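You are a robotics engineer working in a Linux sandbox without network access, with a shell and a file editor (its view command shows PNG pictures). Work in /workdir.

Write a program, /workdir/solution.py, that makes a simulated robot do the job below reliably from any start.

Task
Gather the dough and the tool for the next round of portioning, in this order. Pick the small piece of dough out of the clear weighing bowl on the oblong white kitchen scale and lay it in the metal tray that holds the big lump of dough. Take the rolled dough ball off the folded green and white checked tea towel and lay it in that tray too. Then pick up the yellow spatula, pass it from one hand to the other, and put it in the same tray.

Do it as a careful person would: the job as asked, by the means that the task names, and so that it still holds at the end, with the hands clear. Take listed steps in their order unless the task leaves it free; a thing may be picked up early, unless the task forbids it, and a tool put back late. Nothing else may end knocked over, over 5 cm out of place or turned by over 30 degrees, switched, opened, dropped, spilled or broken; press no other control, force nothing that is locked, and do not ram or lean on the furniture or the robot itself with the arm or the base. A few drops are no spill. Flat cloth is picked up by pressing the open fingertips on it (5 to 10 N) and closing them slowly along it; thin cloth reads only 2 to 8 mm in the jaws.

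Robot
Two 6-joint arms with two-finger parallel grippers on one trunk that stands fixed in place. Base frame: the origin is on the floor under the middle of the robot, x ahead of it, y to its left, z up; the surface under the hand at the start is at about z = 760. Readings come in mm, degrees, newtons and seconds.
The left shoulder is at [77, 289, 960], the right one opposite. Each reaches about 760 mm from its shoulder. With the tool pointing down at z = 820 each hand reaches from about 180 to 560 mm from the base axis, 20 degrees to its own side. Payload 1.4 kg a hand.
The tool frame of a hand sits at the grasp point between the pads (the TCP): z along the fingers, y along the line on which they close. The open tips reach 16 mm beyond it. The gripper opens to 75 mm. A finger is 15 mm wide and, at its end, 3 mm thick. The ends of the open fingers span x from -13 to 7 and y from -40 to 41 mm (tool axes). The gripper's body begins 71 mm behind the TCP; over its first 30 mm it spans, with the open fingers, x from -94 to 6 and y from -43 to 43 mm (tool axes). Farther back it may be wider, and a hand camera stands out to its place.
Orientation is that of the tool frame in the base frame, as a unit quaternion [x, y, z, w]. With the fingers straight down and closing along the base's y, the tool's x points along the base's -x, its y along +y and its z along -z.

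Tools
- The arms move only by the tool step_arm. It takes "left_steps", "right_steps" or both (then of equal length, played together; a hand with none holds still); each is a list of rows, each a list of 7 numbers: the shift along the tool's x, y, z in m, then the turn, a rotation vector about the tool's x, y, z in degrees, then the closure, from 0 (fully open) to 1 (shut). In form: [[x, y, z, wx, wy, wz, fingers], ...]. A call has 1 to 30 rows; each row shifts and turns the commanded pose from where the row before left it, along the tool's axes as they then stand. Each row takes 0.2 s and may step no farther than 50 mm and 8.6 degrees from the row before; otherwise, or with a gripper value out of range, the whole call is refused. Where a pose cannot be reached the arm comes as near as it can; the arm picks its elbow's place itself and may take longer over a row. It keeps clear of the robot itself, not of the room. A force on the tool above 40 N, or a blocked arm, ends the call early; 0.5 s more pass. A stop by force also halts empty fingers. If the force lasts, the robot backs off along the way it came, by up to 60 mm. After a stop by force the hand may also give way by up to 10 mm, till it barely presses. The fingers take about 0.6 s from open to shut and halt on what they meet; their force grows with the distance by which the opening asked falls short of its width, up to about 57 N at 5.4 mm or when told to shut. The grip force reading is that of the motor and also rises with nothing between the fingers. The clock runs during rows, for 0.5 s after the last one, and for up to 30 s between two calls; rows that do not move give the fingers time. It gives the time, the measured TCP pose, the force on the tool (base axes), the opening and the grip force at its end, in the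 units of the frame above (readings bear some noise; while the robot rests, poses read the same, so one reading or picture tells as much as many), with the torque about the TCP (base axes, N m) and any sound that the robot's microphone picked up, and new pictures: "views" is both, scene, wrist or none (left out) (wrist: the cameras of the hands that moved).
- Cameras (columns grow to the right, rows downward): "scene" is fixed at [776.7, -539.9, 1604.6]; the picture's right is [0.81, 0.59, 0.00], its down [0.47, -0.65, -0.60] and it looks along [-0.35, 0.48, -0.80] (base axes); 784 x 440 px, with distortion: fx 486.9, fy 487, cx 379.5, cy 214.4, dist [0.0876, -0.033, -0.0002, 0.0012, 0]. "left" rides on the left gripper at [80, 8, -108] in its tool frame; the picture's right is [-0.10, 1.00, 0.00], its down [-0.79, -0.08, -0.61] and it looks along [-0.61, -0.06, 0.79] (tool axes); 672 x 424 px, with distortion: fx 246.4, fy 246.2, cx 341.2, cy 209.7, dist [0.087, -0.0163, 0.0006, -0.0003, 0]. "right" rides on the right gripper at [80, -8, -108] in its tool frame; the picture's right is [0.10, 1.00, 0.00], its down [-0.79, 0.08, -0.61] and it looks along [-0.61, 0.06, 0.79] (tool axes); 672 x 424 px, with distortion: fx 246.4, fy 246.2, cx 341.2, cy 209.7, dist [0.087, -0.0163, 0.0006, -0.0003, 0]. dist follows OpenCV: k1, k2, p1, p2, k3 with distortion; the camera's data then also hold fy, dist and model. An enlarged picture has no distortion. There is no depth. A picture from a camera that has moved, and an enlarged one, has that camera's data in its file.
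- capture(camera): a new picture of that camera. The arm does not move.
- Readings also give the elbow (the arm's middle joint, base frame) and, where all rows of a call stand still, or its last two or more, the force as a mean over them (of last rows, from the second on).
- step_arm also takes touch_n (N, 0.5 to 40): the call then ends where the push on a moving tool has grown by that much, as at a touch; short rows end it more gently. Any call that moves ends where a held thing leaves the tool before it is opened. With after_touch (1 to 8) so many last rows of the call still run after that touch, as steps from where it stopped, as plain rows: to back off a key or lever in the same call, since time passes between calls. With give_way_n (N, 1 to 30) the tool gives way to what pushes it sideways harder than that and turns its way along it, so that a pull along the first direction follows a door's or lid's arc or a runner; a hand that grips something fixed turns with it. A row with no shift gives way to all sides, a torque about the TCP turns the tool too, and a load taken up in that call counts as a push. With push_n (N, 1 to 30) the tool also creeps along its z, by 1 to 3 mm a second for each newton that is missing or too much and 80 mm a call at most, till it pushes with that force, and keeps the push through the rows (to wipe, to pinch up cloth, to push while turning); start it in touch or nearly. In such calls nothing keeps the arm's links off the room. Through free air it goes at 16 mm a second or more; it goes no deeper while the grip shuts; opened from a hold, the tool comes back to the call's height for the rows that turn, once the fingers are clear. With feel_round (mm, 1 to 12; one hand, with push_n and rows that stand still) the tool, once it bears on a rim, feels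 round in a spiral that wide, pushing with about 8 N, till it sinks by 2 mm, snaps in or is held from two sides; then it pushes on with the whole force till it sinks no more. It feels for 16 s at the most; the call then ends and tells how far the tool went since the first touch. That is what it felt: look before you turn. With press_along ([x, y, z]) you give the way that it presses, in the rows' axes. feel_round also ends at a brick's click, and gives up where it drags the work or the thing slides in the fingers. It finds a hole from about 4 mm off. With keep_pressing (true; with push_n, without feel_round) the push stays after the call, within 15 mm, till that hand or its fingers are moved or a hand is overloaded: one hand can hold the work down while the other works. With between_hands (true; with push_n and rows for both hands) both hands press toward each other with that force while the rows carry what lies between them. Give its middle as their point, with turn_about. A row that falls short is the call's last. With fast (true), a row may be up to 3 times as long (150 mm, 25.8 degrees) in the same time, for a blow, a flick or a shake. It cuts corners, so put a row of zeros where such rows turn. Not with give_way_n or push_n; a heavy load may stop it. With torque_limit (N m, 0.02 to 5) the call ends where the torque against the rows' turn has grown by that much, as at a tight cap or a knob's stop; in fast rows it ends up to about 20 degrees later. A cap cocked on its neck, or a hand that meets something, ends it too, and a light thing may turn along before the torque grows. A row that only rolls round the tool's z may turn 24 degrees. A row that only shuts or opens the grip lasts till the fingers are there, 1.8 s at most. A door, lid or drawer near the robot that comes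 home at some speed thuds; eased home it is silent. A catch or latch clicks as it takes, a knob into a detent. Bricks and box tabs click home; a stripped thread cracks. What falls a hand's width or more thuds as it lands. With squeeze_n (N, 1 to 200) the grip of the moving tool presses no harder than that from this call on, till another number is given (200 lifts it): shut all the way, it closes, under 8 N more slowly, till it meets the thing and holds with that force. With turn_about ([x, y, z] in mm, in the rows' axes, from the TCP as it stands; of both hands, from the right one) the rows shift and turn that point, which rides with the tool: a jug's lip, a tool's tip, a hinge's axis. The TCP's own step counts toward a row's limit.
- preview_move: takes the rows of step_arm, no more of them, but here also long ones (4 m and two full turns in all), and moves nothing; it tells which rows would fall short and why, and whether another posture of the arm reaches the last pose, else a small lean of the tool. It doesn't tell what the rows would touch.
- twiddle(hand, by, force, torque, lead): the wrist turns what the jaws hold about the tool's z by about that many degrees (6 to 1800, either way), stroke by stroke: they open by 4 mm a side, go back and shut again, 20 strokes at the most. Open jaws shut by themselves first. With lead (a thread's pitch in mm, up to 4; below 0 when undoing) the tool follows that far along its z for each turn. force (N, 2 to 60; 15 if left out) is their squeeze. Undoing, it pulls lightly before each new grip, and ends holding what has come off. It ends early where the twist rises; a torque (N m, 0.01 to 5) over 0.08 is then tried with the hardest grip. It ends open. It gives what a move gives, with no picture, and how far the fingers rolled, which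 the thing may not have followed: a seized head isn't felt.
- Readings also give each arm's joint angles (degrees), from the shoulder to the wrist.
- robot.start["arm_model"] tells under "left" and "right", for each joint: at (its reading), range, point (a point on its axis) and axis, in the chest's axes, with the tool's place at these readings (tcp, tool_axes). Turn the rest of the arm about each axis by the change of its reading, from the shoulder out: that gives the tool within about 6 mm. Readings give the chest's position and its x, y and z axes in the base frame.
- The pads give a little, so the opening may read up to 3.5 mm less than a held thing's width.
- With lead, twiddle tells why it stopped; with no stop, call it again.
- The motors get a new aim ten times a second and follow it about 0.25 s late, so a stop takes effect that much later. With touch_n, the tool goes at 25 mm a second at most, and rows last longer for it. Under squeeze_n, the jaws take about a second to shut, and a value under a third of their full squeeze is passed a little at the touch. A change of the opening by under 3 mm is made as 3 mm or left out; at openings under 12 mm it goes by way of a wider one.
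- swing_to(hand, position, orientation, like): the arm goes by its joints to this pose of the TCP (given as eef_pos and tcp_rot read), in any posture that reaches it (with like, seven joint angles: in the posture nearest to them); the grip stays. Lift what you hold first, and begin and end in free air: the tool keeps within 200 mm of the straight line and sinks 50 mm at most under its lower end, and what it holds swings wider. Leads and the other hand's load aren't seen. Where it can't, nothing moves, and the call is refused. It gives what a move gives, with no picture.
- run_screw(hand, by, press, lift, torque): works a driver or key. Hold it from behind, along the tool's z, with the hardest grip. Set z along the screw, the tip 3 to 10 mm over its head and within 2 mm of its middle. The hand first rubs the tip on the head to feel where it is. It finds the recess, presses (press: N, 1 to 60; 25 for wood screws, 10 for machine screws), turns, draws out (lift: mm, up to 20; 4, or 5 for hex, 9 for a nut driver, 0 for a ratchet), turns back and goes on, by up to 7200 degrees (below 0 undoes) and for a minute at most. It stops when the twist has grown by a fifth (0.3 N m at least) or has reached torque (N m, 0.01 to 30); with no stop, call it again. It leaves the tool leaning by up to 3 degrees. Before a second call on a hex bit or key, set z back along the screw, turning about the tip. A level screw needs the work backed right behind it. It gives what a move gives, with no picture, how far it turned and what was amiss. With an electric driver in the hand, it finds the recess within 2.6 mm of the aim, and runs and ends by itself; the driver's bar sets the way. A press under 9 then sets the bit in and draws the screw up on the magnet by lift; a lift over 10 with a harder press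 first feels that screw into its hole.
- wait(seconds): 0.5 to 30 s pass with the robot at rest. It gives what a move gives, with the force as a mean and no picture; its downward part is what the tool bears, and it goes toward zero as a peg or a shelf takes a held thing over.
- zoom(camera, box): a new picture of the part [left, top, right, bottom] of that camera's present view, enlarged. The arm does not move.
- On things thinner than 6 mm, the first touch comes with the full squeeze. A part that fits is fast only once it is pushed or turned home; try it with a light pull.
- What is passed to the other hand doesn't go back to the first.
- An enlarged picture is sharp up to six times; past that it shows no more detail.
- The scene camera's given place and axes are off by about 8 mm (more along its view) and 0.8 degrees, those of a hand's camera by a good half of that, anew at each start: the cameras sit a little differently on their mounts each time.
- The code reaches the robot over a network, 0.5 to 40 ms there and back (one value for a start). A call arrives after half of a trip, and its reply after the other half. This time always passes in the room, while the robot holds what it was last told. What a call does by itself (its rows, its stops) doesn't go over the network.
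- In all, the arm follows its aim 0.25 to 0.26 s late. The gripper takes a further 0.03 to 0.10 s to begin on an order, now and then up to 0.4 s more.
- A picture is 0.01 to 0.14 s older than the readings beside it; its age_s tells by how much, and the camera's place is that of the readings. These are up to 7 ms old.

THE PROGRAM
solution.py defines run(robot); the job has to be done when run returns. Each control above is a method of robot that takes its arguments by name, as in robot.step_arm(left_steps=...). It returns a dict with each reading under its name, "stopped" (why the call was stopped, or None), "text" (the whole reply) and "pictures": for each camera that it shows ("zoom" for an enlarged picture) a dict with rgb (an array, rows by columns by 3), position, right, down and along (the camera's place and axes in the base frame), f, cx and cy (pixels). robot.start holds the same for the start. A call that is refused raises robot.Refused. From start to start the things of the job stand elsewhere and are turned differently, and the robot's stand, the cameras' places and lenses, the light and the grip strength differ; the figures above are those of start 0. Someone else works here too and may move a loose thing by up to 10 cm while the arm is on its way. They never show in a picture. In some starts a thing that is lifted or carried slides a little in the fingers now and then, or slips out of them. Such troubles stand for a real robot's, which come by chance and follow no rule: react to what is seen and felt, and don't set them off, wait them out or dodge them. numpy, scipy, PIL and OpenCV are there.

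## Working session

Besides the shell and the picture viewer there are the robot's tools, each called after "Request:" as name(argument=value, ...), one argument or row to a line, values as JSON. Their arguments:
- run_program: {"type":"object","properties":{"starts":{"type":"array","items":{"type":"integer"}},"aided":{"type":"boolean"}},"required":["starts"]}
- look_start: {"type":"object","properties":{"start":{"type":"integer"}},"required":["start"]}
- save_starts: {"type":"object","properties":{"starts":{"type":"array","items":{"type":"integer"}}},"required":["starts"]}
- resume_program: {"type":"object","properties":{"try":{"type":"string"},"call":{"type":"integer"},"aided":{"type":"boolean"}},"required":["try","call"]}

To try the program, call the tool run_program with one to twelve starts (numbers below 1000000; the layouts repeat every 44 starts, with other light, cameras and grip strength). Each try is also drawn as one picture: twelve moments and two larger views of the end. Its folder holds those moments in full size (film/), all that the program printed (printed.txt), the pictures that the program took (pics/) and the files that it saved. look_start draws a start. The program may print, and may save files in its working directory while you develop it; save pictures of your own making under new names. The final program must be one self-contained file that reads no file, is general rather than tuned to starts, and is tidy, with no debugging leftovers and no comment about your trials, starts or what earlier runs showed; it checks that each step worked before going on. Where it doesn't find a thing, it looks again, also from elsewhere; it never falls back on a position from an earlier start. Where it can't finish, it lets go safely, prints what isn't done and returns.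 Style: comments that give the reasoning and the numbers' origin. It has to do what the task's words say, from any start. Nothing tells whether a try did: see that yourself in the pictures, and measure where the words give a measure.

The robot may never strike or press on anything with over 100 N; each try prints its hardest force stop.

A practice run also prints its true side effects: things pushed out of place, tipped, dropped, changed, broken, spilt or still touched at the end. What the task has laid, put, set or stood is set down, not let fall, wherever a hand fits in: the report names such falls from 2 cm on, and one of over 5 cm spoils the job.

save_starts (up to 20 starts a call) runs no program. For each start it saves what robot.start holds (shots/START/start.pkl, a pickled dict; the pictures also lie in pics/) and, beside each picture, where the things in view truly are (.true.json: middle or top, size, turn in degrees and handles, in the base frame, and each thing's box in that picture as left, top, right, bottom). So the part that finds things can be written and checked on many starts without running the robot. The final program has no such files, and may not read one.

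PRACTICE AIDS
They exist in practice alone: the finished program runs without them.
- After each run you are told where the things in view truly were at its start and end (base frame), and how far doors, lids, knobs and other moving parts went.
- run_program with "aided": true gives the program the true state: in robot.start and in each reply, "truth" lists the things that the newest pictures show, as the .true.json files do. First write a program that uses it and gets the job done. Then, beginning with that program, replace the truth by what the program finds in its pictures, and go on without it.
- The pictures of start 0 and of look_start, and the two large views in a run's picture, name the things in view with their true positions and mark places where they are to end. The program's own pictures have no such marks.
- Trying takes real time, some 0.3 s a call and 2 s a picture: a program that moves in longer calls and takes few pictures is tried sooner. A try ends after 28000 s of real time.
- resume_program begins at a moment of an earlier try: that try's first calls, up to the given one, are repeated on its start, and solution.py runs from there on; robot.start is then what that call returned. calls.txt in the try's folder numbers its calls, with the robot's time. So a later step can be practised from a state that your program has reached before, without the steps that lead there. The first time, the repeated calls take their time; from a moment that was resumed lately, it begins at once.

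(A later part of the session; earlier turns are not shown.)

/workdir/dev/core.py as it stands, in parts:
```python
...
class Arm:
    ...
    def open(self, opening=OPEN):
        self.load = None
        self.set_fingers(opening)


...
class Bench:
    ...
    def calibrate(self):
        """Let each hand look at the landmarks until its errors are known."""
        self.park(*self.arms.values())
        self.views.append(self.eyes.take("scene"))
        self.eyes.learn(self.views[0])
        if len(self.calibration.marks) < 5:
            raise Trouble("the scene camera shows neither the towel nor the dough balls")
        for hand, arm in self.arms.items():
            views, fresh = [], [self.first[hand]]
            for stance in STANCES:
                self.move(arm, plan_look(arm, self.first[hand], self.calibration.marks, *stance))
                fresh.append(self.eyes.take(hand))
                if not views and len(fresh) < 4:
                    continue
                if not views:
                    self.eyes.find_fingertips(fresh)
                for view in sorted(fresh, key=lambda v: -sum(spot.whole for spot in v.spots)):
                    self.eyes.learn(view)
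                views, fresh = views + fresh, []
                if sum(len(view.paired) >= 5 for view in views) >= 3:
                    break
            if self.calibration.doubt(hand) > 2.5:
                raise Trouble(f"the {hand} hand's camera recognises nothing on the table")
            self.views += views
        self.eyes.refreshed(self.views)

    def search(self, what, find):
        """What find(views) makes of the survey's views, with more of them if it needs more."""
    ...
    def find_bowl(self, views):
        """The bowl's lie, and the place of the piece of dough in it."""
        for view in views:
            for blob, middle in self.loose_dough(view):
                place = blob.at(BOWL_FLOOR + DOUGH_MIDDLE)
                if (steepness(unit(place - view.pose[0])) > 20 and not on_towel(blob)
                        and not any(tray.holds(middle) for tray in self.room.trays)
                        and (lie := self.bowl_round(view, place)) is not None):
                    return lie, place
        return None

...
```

```bash
cd /workdir && cat > dev/show.py <<'EOF'
import sys,re
# show.py run from to [all] : compact log
run=sys.argv[1]; a,b=int(sys.argv[2]),int(sys.argv[3]); full=len(sys.argv)>4
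for l in open(f'/workdir/runs/{run}/log.txt'):
    m=re.match(r'\[(\d+)\] (.*)',l)
    if not m: print(l.rstrip()); continue
    n,t=int(m.group(1)),m.group(2)
    if not a<=n<=b: continue
    t=re.sub(r' \(0\.\ds\)$','',t); t=re.sub(r'\s+',' ',t).strip().replace('[ ','[').replace('the piece of dough','piece').replace('the dough ball','ball')
    if t.startswith('capture') or (not full and (t.startswith(('go miss','look','learn')) or (t.startswith('step') and re.search(r'gf [-\d.]+$',t)))): continue
    print(n,t[:210])
EOF
python dev/show.py 012_start0 17 200
```

```text
17 travel right [617.9 -348.8 925. ] tilt 30 q [-5. 55. 39. 57. 0. -1.] miss [-0.4 1.4 0.3]
18 spot piece right True mark 41 used True [642.1 -337.9 812.5] err [-0.9 -1.9 0.5] size 14.7 slim 1.55
18 fit bowl right reach 85 -> [618.1 -380.9 33.5] 0.34 (1.2s)
18 plan_dough_grip inf radius 11.8 focus [-11.7 -10.6 0. ]
18 plan_dough_grip 2.7 right [637.8 -340.8 821.8] tilt 33 q [-7. 65. 44. 47. 22. 42.] radius 11.8 focus [-11.7 -10.6 0. ] crowd 0.8 open 38
18 plan_dough_place 1.7 right [588.6 -174. 785.1] tilt 20 q [13. 66. 47. 48. 1. -1.] held [-1. 0. 9.]
19 travel right [637.8 -340.8 891.8] tilt 34 q [-7. 63. 31. 60. 22. 42.] miss [-0.7 -0.6 -6.7]
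21 spot piece right True mark 41 used True [642.9 -337.9 813. ] err [-0.1 -1.9 1. ] size 14.1 slim 1.55
23 spot piece right True mark 41 used True [642.1 -337.6 813.6] err [-0.9 -1.6 1.6] size 13.2 slim 1.47
26 settle right miss [0.3 -1.7 -0.5] rot [-0. 0.1 -0. ]
29 follow_grip True [1.8 0. 11.9]
29 plan_dough_place 1.6 right [590.3 -173.6 788.8] tilt 20 q [13. 67. 45. 50. 1. -1.] held [1.8 0. 11.9]
32 travel right [590.3 -173.6 828.8] tilt 20 q [13. 66. 38. 57. 1. -1.] miss [-0.1 1.1 -4.4]
33 fit tray scene reach 4 -> [606. -84. 4.5] 0.71
33 fit tray scene reach 110 -> [606. -84. 4.5] 0.71 (1.3s)
34 follow_grip True [1.4 0. 11.5]
34 plan_dough_place 1.1 right [590. -173.7 788.2] tilt 20 q [13. 67. 45. 49. 1. -1.] held [1.4 0. 11.5]
37 settle right miss [1. -0.2 -1.5] rot [0.1 0.1 -0.2]
42 spot piece right True mark 42 used True [591.4 -173.5 773.5] err [-2.6 -2.5 2.5] size 14.2 slim 1.74
42 deliver piece done (5.6s)
42 plan_dough_grip 1.5 left [375.5 -225.9 794.5] tilt 36 q [-59. 67. 46. 30. 2. -0.] radius 13.0 focus [0. 0. 0.] crowd 0.0 open 40
42 plan_dough_place 5.8 left [561.2 -70.6 783.3] tilt 40 q [-37. 68. 51. 22. 2. 0.] held [-1. 0. 9.]
42 plan_dough_grip 0.0 right [377.4 -230.9 794.5] tilt 0 q [12. 35. 104. 43. 1. -1.] radius 13.0 focus [0. 0. 0.] crowd 0.0 open 40
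42 plan_dough_place 3.5 right [513. -188.9 786. ] tilt 0 q [18. 62. 56. 64. 1. 55.] held [-1. 0. 9.]
43 travel right [375.1 -244.4 925. ] tilt 0 q [9. 23. 90. 69. 1. -1.] miss [-1.2 1.5 1.7]
44 spot ball right True mark 13 used True [379.6 -230.4 785.9] err [-0.4 -0.4 -0.1] size 14.0 slim 1.08
44 plan_dough_grip 1.9 left [373.3 -228.1 794.1] tilt 43 q [-65. 70. 43. 33. 30. 35.] radius 13.4 focus [-5.8 -0.9 0. ] crowd 0.0 open 41
44 plan_dough_place 5.8 left [561.2 -70.6 783.3] tilt 40 q [-37. 68. 51. 22. 2. 0.] held [-1. 0. 9.]
44 plan_dough_grip 0.0 right [378.6 -230.6 794.9] tilt 0 q [12. 35. 104. 43. 1. -1.] radius 13.4 focus [-5.8 -0.9 0. ] crowd 0.0 open 41
44 plan_dough_place 3.8 right [513. -188.9 786. ] tilt 0 q [17. 62. 56. 64. 1. 55.] held [-1. 0. 9.]
45 travel right [378.6 -230.6 864.9] tilt 0 q [11. 28. 97. 57. 1. -1.] miss [-0.4 -0.8 0.9]
47 spot ball right True mark 13 used True [379.4 -230.1 785.9] err [-0.6 -0.1 -0.1] size 13.7 slim 1.09
49 spot ball right True mark 13 used True [379.4 -230. 785.9] err [-0.6 -0. -0.1] size 13.6 slim 1.10
51 settle right miss [-0.3 0.3 0.1] rot [0.3 0.2 -0.2]
54 follow_grip True [-1. 0. 9.1]
54 plan_dough_place 3.6 right [513. -188.9 786.1] tilt 0 q [18. 62. 55. 65. 1. 55.] held [-1. 0. 9.1]
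57 travel right [513. -188.9 826.1] tilt 0 q [17. 59. 51. 72. 1. 55.] miss [-2. 0.1 -2.2]
58 fit tray scene reach 4 -> [606. -83. 4.5] 0.64
58 fit tray scene reach 110 -> [606. -83. 4.5] 0.64 (1.4s)
59 follow_grip True [-1.3 0. 8.9]
59 plan_dough_place 3.3 right [512.9 -189.1 785.9] tilt 0 q [18. 62. 56. 64. 1. 55.] held [-1.3 0. 8.9]
61 settle right miss [-1. -0.6 -1.3] rot [-0.2 0.6 -0.1]
66 spot ball right True mark 43 used True [512.5 -188. 773.5] err [-1.5 -0. 0.5] size 13.2 slim 1.18
66 deliver ball done (4.0s)
67 travel right [223. -463. 1020.] tilt 0 q [-44. 3. 94. 86. 1. -2.] miss [0.6 1.2 0.5]
68 spot scene True [257.8 84.9 763.2] yaw -172.0 x.z 0.00 y.z -0.00 err [-1.2 -2.1 0.2] true yaw -172.0
68 plan_pass right give [1. -0. 12.5] take [52.5 -0. -8.6] meet [500. 60. 895.] (1.8s)
69 travel right [258.8 85.1 843.7] tilt 0 q [57. 48. 66. 67. 1. -50.] miss [1. 0.3 2.6]
71 fitted right [256.2 87.1 761.4] yaw -171.5 x.z -0.01 y.z -0.00 err [-2.8 0.1 -1.6] true yaw -172.0 change [-1.3 2.4 -1.8] [0. 0.7 0.5]
71 spot right True [256.2 87.1 761.4] yaw -171.5 x.z -0.01 y.z -0.00 err [-2.8 0.1 -1.6] true yaw -172.0
73 fitted right [256.1 87.5 761.5] yaw -171.4 x.z -0.01 y.z 0.00 err [-2.9 0.5 -1.5] true yaw -172.0 change [-0. 0.4 0.2] [0.1 0.2 0.1]
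73 spot right True [256.1 87.5 761.5] yaw -171.4 x.z -0.01 y.z 0.00 err [-2.9 0.5 -1.5] true yaw -172.0
78 settle right miss [0.8 -0.5 6.1] rot [0.3 0.1 -0.2]
84 fitted right [262.1 87.9 793.9] yaw -173.0 x.z 0.06 y.z -0.01 err [-1.9 -3.1 2.9] true yaw -172.0 change [-1.8 -1.1 -0.4] [-1.8 -3. -1.5]
84 follow_grip True grip [3.5 0.8 12.8] [-3.1 1.7 -56.9]
84 plan_pass right give [3.5 0.8 12.8] take [52.5 -0. -8.6] meet [350. 120. 895.]
86 travel right [349.2 107.2 898.5] tilt 87 q [39. 38. 124. -66. 53. 4.] miss [-1.5 1.1 1.9]
88 fitted right [347.7 122.4 897. ] yaw 110.7 x.z 1.00 y.z 0.00 err [-0.3 0.4 3. ] true yaw -60.0 change [0. 0.5 -1.2] [1.7 -0.2 0.2]
88 follow_grip True grip [3.5 0.6 14. ] [-3.3 0.1 -56.9]
90 travel left [346.1 182.3 968.6] tilt 70 q [10. 22. 120. 62. -66. 66.] miss [-1.3 1.7 0.1]
91 fitted left [349. 121.3 902.9] yaw -70.5 x.z 1.00 y.z -0.03 err [1. -0.7 8.9] true yaw -59.0 change [5.9 -1.3 1.1] [-0.3 4.9 1.6]
94 settle left miss [-0.4 -1.4 -0.2] rot [-0.1 -0.1 -0.2]
95 fitted left [348. 121.2 903.4] yaw -75.2 x.z 1.00 y.z -0.02 err [-1. -0.8 9.4] true yaw -58.0 change [0.5 0.9 0.1] [0.6 0.1 -0.4]
96 settle left miss [0.1 1.4 0.1] rot [0.1 0.1 0.4]
97 settle left miss [-0.5 0. -0.6] rot [0. -0. 0.1]
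101 travel right [223. -463. 1020.] tilt 0 q [-44. 2. 94. 86. 1. -2.] miss [1.3 -1.1 0.5]
104 fitted left [344.4 125.1 900.6] yaw 72.5 x.z 1.00 y.z -0.00 err [-2.6 3.1 6.6] true yaw -60.0 change [-2.1 2.7 -4.7] [0.6 -5.5 -0.7]
104 follow_grip True grip [55.2 -0.7 -9.2] [-14.2 0.3 55.2]
107 travel left [508.9 -6.6 824.2] tilt 18 q [-37. 61. 48. 54. -3. -51.] miss [-3.5 2.1 -0.9]
108 fit tray scene reach 4 -> [608. -83. 4.5] 0.80
108 fit tray scene reach 110 -> [608. -83. 4.5] 0.80 (1.5s)
110 fitted left [510.4 -58.7 813.8] yaw -86.4 x.z 0.02 y.z 0.17 err [-1.6 0.3 5.8] true yaw -87.0 change [0.4 -0.1 -0.4] [-0.3 0.5 0. ]
110 follow_grip True grip [54.9 -0.6 -8.2] [-14.7 -0. 55.1]
112 settle left miss [0.2 -2.1 -0.7] rot [-0.5 -0.1 0. ]
117 travel left [223. 463. 1020.] tilt 0 q [44. 2. 95. 85. 2. 1.] miss [-0.8 -0.6 -3.1]
118 spot scene True [514. -63. 762.9] yaw -86.1 x.z -0.01 y.z 0.00 err [-3. 2. -3.1] true yaw -86.0
118 deliver the spatula done (7.7s)
118 cpu 31.796497276
```

View /workdir/runs/012_start0/film.png

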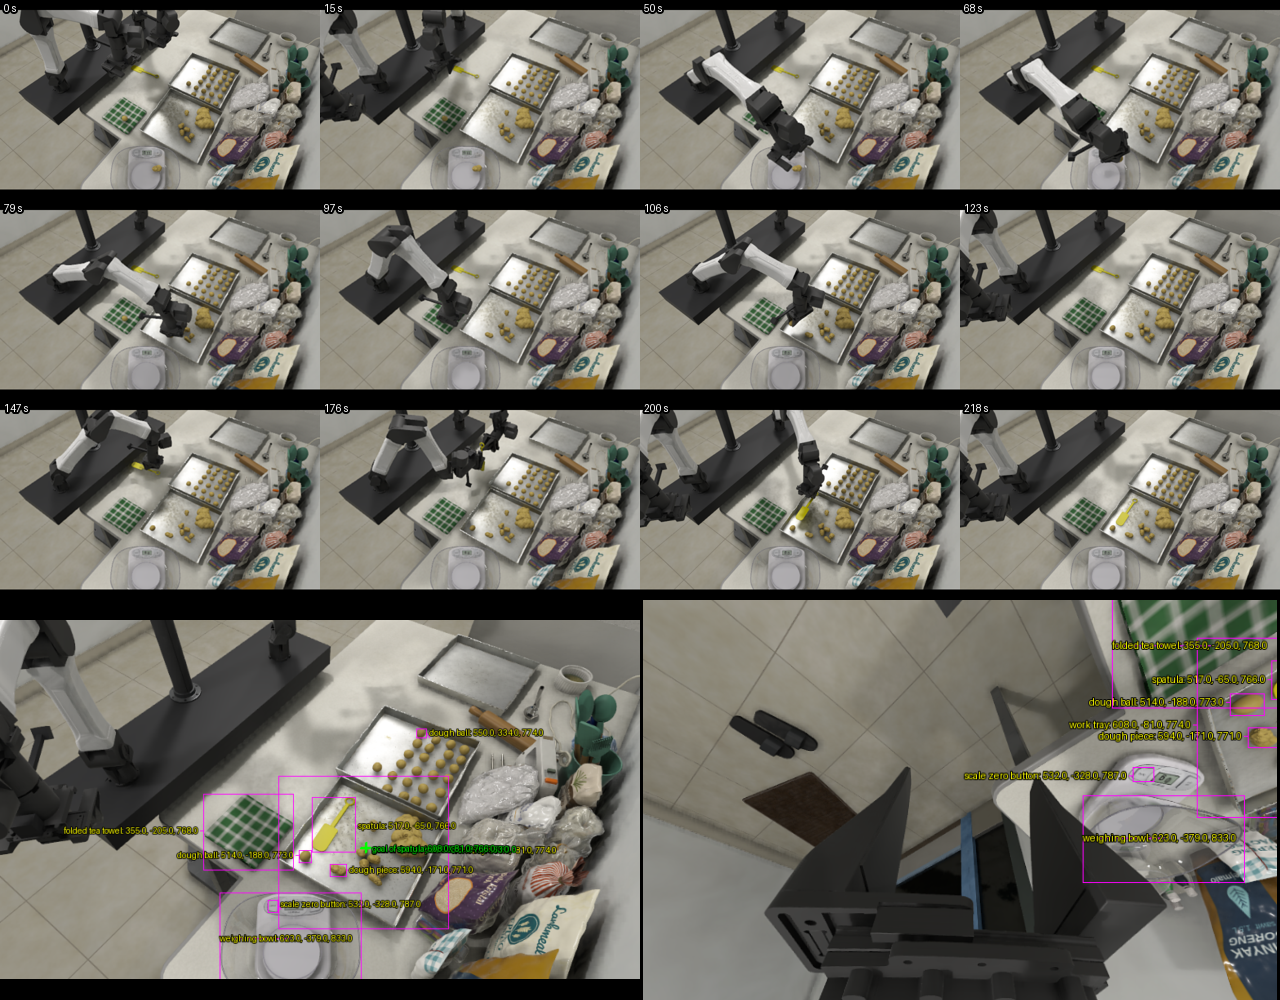

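```bash
cd /workdir; wc -l src/*.py dev/*.py; cat src/a_base.py src/b_view.py
```

```text
   181 src/a_base.py
   141 src/b_view.py
   221 src/c_calib.py
   159 src/d_find.py
   106 src/e_eyes.py
   273 src/f_move.py
   189 src/g_plan.py
   186 src/h_bench.py
   355 src/i_job.py
    12 dev/an1.py
    18 dev/an2.py
    24 dev/an3.py
    11 dev/an4.py
    36 dev/an5.py
   112 dev/ba.py
     5 dev/build.py
    26 dev/camerr.py
    20 dev/cmdtrack.py
    32 dev/col.py
  1811 dev/core.py
     7 dev/crop.py
    37 dev/fitmodel.py
    28 dev/fitmodel2.py
    24 dev/fric.py
    23 dev/fric2.py
    17 dev/k0.py
    43 dev/kin.py
    13 dev/mont.py
    11 dev/montage.py
    37 dev/mv.py
    56 dev/search.py
    11 dev/show.py
    16 dev/t1.py
    24 dev/t_blob.py
    41 dev/t_cal.py
     4 dev/t_geo.py
    17 dev/t_hist.py
    23 dev/t_plan.py
    19 dev/t_rim.py
    43 dev/t_spat.py
    11 dev/t_spplan.py
    13 dev/t_tip.py
    15 dev/t_tip2.py
    21 dev/tab.py
    29 dev/truecam.py
    81 dev/wrap.py
  4582 total
"""Gather the dough and the spatula in the work tray.

Lengths are in mm and angles in degrees, in the base frame unless said otherwise. A pose is a
pair (position, rotation matrix); where noted, both may be stacks of many poses.
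"""
import itertools

import cv2
import numpy as np
from scipy import ndimage
from scipy.linalg import block_diag
from scipy.optimize import least_squares
from scipy.spatial.distance import cdist
from scipy.spatial.transform import Rotation

TABLE = 760.0
TRAY_FLOOR, TOWEL, SCALE, BOWL_FLOOR = TABLE + 2, TABLE + 14, TABLE + 31, TABLE + 41
DOUGH_MIDDLE = 11.5                    # a ball's or a piece's middle above what it lies on
SIDE = {"left": 1.0, "right": -1.0}
OTHER = {"left": "right", "right": "left"}
X, Y, Z = np.eye(3)
DOWN = np.diag([-1.0, 1.0, -1.0])


class Trouble(Exception):
    """A step did not work out; the message says how."""


# ---------------------------------------------------------------- geometry

def turn(axis, degrees):
    """Rotation matrix about an axis; a stack of them for an array of angles."""
    return Rotation.from_rotvec(np.multiply.outer(degrees, axis), degrees=True).as_matrix()


def inverse(rot):
    return np.swapaxes(rot, -1, -2)


def rotated(rot, vector):
    return np.einsum("...ij,...j->...i", rot, vector)


def placed(pose, points):
    """Points given in the frame of a pose (or of each of a stack), in the base frame."""
    return pose[0][..., None, :] + points @ inverse(pose[1])


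def chained(a, b):
    """The pose b, given in the frame of a, in the base frame."""
    return a[0] + rotated(a[1], b[0]), a[1] @ b[1]


def undone(pose):
    return -rotated(inverse(pose[1]), pose[0]), inverse(pose[1])


def unit(v):
    return v / np.linalg.norm(v, axis=-1, keepdims=True)


def combinations(*values):
    """One flat array for each argument, together running through all combinations."""
    return [a.ravel() for a in np.meshgrid(*values, indexing="ij")]


def sin(degrees):
    return np.sin(np.radians(degrees))


def cos(degrees):
    return np.cos(np.radians(degrees))


def atan2(y, x):
    return np.degrees(np.arctan2(y, x))


CIRCLE = turn(Z, np.arange(0.0, 360, 10)) @ X


# ---------------------------------------------------------------- the arm's kinematics
# The lengths and ranges are those of robot.start["arm_model"]. The six joints are counted
# alike for both arms: azimuth, shoulder, elbow, and the wrist's pitch, yaw and roll.

UPPER_ARM, FOREARM, WRIST_LINK = 264.0, 252.24, 74.0
STRAIGHT = 13.76                       # the elbow's reading with the arm stretched out
TCP_FROM_WRIST = np.array([44.0, 0.0, 166.3])
# Some degrees inside the ranges. The elbow stays 13 degrees bent, which costs 3 mm of reach:
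# any straighter, and the few mm by which the command leads the tool are out of reach.
LOWEST = np.array([-140.0, -80.0, STRAIGHT + 13, -84.0, -82.0, -113.0])
HIGHEST = np.array([140.0, 110.0, 165.0, 84.0, 82.0, 113.0])


def arm_base(hand):
    return np.array([60.0, 300.0 * SIDE[hand], 960.0])


def joints_read(reply, hand):
    q = np.delete(reply[hand + "_joint angles"], 2)
    return (q - [0, 0, 0, 0, 90, 0]) * [-SIDE[hand], 1, 1, 1, SIDE[hand], SIDE[hand]]


def forward_kinematics(hand, q):
    azimuth, shoulder, elbow, bend, yaw, roll = np.moveaxis(q, -1, 0)
    forearm, pitch = shoulder + elbow - STRAIGHT, shoulder + elbow + bend - 180
    out = 20 + UPPER_ARM * sin(shoulder) + FOREARM * sin(forearm) - WRIST_LINK * sin(pitch)
    up = UPPER_ARM * cos(shoulder) + FOREARM * cos(forearm) - WRIST_LINK * cos(pitch)
    wrist = arm_base(hand) + np.stack([out * cos(azimuth), out * sin(azimuth), up], -1)
    rot = turn(Z, azimuth) @ turn(Y, pitch) @ turn(X, yaw) @ turn(Z, roll) @ DOWN
    return wrist + rot @ TCP_FROM_WRIST, rot


def inverse_kinematics(hand, pose):
    """Elbow-up joints for a pose or a stack; beyond reach the elbow comes out straight."""
    x, y, z = np.moveaxis(pose[0] - pose[1] @ TCP_FROM_WRIST - arm_base(hand), -1, 0)
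    azimuth = atan2(y, x)
    rot = turn(Z, -azimuth) @ pose[1] @ DOWN
    pitch = atan2(rot[..., 0, 2], rot[..., 2, 2])
    yaw = atan2(-rot[..., 1, 2], np.hypot(rot[..., 1, 0], rot[..., 1, 1]))
    roll = atan2(rot[..., 1, 0], rot[..., 1, 1])
    out, up = np.hypot(x, y) - 20 + WRIST_LINK * sin(pitch), z + WRIST_LINK * cos(pitch)
    cosine = (out ** 2 + up ** 2 - UPPER_ARM ** 2 - FOREARM ** 2) / (2 * UPPER_ARM * FOREARM)
    knee = np.degrees(np.arccos(np.clip(cosine, -1, 1)))
    shoulder = atan2(out, up) - atan2(FOREARM * sin(knee), UPPER_ARM + FOREARM * cos(knee))
    elbow = knee + STRAIGHT
    return np.stack([azimuth, shoulder, elbow, pitch - shoulder - elbow + 180, yaw, roll], -1)


def spare_travel(q):
    """How far the joint nearest to its limit still is from it; below 0 is out of range."""
    return np.minimum(q - LOWEST, HIGHEST - q).min(-1)


def gravity_torques(q):
    """N m on shoulder, elbow and wrist pitch, for links of 1.3 and 0.9 kg and a 1.5 kg hand."""
    wrist = -1.55 * sin(q[..., 1] + q[..., 2] + q[..., 3] - 180)
    elbow = wrist + 4.85 * sin(q[..., 1] + q[..., 2] - STRAIGHT)
    none = 0 * wrist
    return np.stack([none, elbow + 7.9 * sin(q[..., 1]), elbow, wrist, none, none], -1)


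def pointing(hand, place, tilt=0.0, lean=0.0, roll=0.0):
    """Fingers down at a place, then tilted away from the arm's base, leant aside and rolled."""
    x, y, _ = np.moveaxis(place - arm_base(hand), -1, 0)
    return turn(Z, atan2(y, x)) @ turn(Y, -tilt) @ turn(X, lean) @ turn(Z, roll) @ DOWN


# ---------------------------------------------------------------- the hand's shape
# In the tool frame, from the description of the gripper and from pictures of it.

OPEN = 75.0
TIP = 16.0


def block(x, y, z, step=9):
    """Points at most a step apart on the faces of a box, given by its three spans."""
    axes = [np.linspace(a, b, int(np.ceil((b - a) / step)) + 1) for a, b in (x, y, z)]
    points = np.column_stack(combinations(*axes))
    return points[(points[:, :, None] == np.array([x, y, z])).any((1, 2))]


def finger(opening, sign):
    """A finger is a wedge: its edge on the camera's side is straight, the other slants."""
    slices = []
    for z in (TIP, 12, *range(7, -69, -6)):
        back = np.interp(z, [-52, -37, TIP], [-92, -50, -4])
        thickness = np.interp(z, [-55, -10, TIP], [25, 7, 2.6])
        slices.append(block((back, 6.5), (opening / 2, opening / 2 + thickness), (z, z)))
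    return np.vstack(slices) * [1, sign, 1]


PALM = block((-94, 6), (-43, 43), (-88, -64))
MOTOR = block((-73, -15), (-29, 29), (-180, -88))
STALK = block((-15, 75), (-10, 10), (-125, -115))
CAMERA = block((72, 100), (-21, 21), (-134, -104))


def hand_parts(opening):
    return [finger(opening, 1), finger(opening, -1), PALM, MOTOR, STALK, CAMERA]


# ---------------------------------------------------------------- pictures

def white_of(rgb):
    """The camera's colour cast, from the bright, nearly grey pixels of table, floor and trays."""
    pixels = rgb.reshape(-1, 3).astype(np.float32)
    high, low = pixels.max(1), pixels.min(1)
    grey = pixels[(high > 80) & (high < 245) & (high - low < 0.22 * high)]
    return np.median(grey / grey.mean(1, keepdims=True), 0) if len(grey) else np.ones(3, "f")


def camera_pose(picture):
    axes = np.column_stack([picture["right"], picture["down"], picture["along"]])
    return np.array(picture["position"], float), Rotation.from_matrix(axes).as_matrix()


class View:
    """A picture sorted by colour, with its camera's name and pose and the arm's joints."""

    def __init__(self, camera, joints, picture, white):
        self.camera, self.joints, self.pose = camera, joints, camera_pose(picture)
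        self.spots, self.paired = [], {}       # what may be a landmark, and which one it is
        self.f = picture["f"]
        self.lens = np.array([[self.f, 0, picture["cx"]],
                              [0, picture.get("fy") or self.f, picture["cy"]], [0, 0, 1]])
        self.distortion = np.array(picture.get("dist", np.zeros(5)), float)
        rgb = cv2.GaussianBlur(picture["rgb"] / (255 * white), (0, 0), 0.7).astype(np.float32)
        self.grey = rgb.mean(2)
        self.hue, self.saturation, value = cv2.split(cv2.cvtColor(rgb, cv2.COLOR_RGB2HSV))
        # After white balance dough has a hue of 42-50, the spatula 56-62, the towel's checks
        # 120-135, and wood under 35. Dough has a saturation of 0.45 and its reflections half
        # of that. The others vary with glare, so they end where they lose a share of their own.
        lit = value > 0.13
        warmth = self.saturation * (lit & (self.hue > 35) & (self.hue < 70))
        lemon = cv2.GaussianBlur(warmth ** 2 * (self.hue - 53.5), (0, 0), 2) > 0
        self.dough = ndimage.binary_opening(~lemon & (warmth > 0.27), np.ones((3, 3)))
        self.yellow = lemon & (warmth > np.maximum(0.25, 0.55 * ndimage.maximum_filter(warmth, 7)))
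        green = self.saturation * (lit & (abs(self.hue - 125) < 22))
        self.green = green > np.maximum(0.2, 0.7 * ndimage.maximum_filter(green, 15))
        self.hidden = np.ones_like(lit)        # the picture's border and what the hands cover
        self.hidden[2:-2, 2:-2] = False

    def rays(self, pixels):
        """Unit rays in the camera's frame through pixels (column, row)."""
        flat = cv2.undistortPoints(np.reshape(pixels, (-1, 1, 2)).astype(float),
                                   self.lens, self.distortion)[:, 0]
        return unit(np.column_stack([flat, np.ones(len(flat))]))

    def on_level(self, rays, z):
        """Where rays meet the level z. Those that never do end far away."""
        rays = rays @ self.pose[1].T
        return self.pose[0] + rays * ((z - self.pose[0][2]) / np.minimum(rays[..., 2:], -0.01))

    def pixels(self, points):
        """Where points show. Those behind the camera come out far off the picture."""
        local = (points - self.pose[0]) @ self.pose[1]
        flat = local[..., :2] / np.maximum(local[..., 2:], 0.3 * abs(local[..., :2]).sum(
            -1, keepdims=True) + 1e-6)
        r2 = np.minimum((flat ** 2).sum(-1, keepdims=True), 3.0)
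        flat = flat * (1 + self.distortion[0] * r2 + self.distortion[1] * r2 ** 2)
        return flat * self.lens.diagonal()[:2] + self.lens[:2, 2]

    def sample(self, image, points, outside=0.0):
        """An image's values where points show."""
        columns, rows = np.moveaxis(self.pixels(points), -1, 0)
        return ndimage.map_coordinates(image.astype(np.float32), [rows, columns], order=1,
                                       cval=outside)

    def shows(self, points):
        return self.sample(self.hidden, points, outside=1.0) < 0.5

    def hide(self, points):
        """Mark what a convex part of the robot covers."""
        points = points[(points - self.pose[0]) @ self.pose[1][:, 2] > 10]
        if len(points):
            mask, hull = self.hidden.view(np.uint8), cv2.convexHull(self.pixels(points).astype("i"))
            cv2.fillConvexPoly(mask, hull, 1)
            cv2.polylines(mask, [hull], True, 1, thickness=3)


class Spot:
    """Something seen in a picture: its kind and the ray through its middle."""

    def __init__(self, kind, view, ray):
        self.kind, self.view, self.ray = kind, view, ray
        self.radius, self.slimness, self.whole = 1.0, 1.0, True

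    def at(self, level):
        return self.view.on_level(self.ray, level)

    def size(self, level):
        """The radius in mm that it has if it lies at that level."""
        return self.radius * np.linalg.norm(self.at(level) - self.view.pose[0])

    def miss(self, points):
        """By how much its ray misses points."""
        origin, rot = self.view.pose
        return np.linalg.norm(np.cross(points - origin, rot @ self.ray), axis=-1)


class Blob(Spot):
    """A patch of one colour, with its radius as an angle and its shape."""

    def __init__(self, kind, view, where, cutting):
        rays = view.rays(np.column_stack(where[::-1]))
        weight = rays[:, 2] ** 3                 # a pixel's solid angle, times f squared
        super().__init__(kind, view, unit(weight @ rays))
        self.radius = np.sqrt(weight.sum() / np.pi) / view.f
        off = rays - np.outer(rays @ self.ray, self.ray)
        spread, axes = np.linalg.eigh((off.T * weight) @ off / weight.sum())
        short, long = 2 * np.sqrt(spread[1:] + 1e-9)     # the half axes of an ellipse like it
        self.slimness, self.focus = long / short, axes[:, 2] * np.sqrt(long ** 2 - short ** 2)
        self.whole = self.radius ** 2 > 0.92 * short * long and not cutting[where].any()

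    def spheroid(self, level):
        """Its shape as a spheroid that lies level: the short radius and the way to a focus."""
        near, far = self.view.on_level(self.ray + np.outer([-0.1, 0.1], self.focus), level)
        return self.size(level) / np.sqrt(self.slimness), 5 * (far - near)


def patches(mask, least):
    labels, _ = ndimage.label(mask)
    found = ndimage.value_indices(labels, ignore_value=0).values()
    return [where for where in found if len(where[0]) >= least]


def dough_blobs(view):
    """The patches of dough; the packets' yellows are redder, paler or stronger."""
    return [Blob("dough", view, where, view.hidden)
            for where in patches(ndimage.binary_fill_holes(view.dough), 30)
            if 41 < np.median(view.hue[where]) < 51
            and 0.3 < np.median(view.saturation[where]) < 0.58]


def towel_checks(view):
    """The towel's dark squares, about 20 mm wide."""
    cutting = view.hidden | ndimage.binary_dilation(view.dough | view.yellow, iterations=3)
    blobs = [Blob("check", view, where, cutting)
             for where in patches(ndimage.binary_opening(view.green), 20)]
    return [b for b in blobs if b.slimness < 2.2 and 6 < b.size(TOWEL) < 15]
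```

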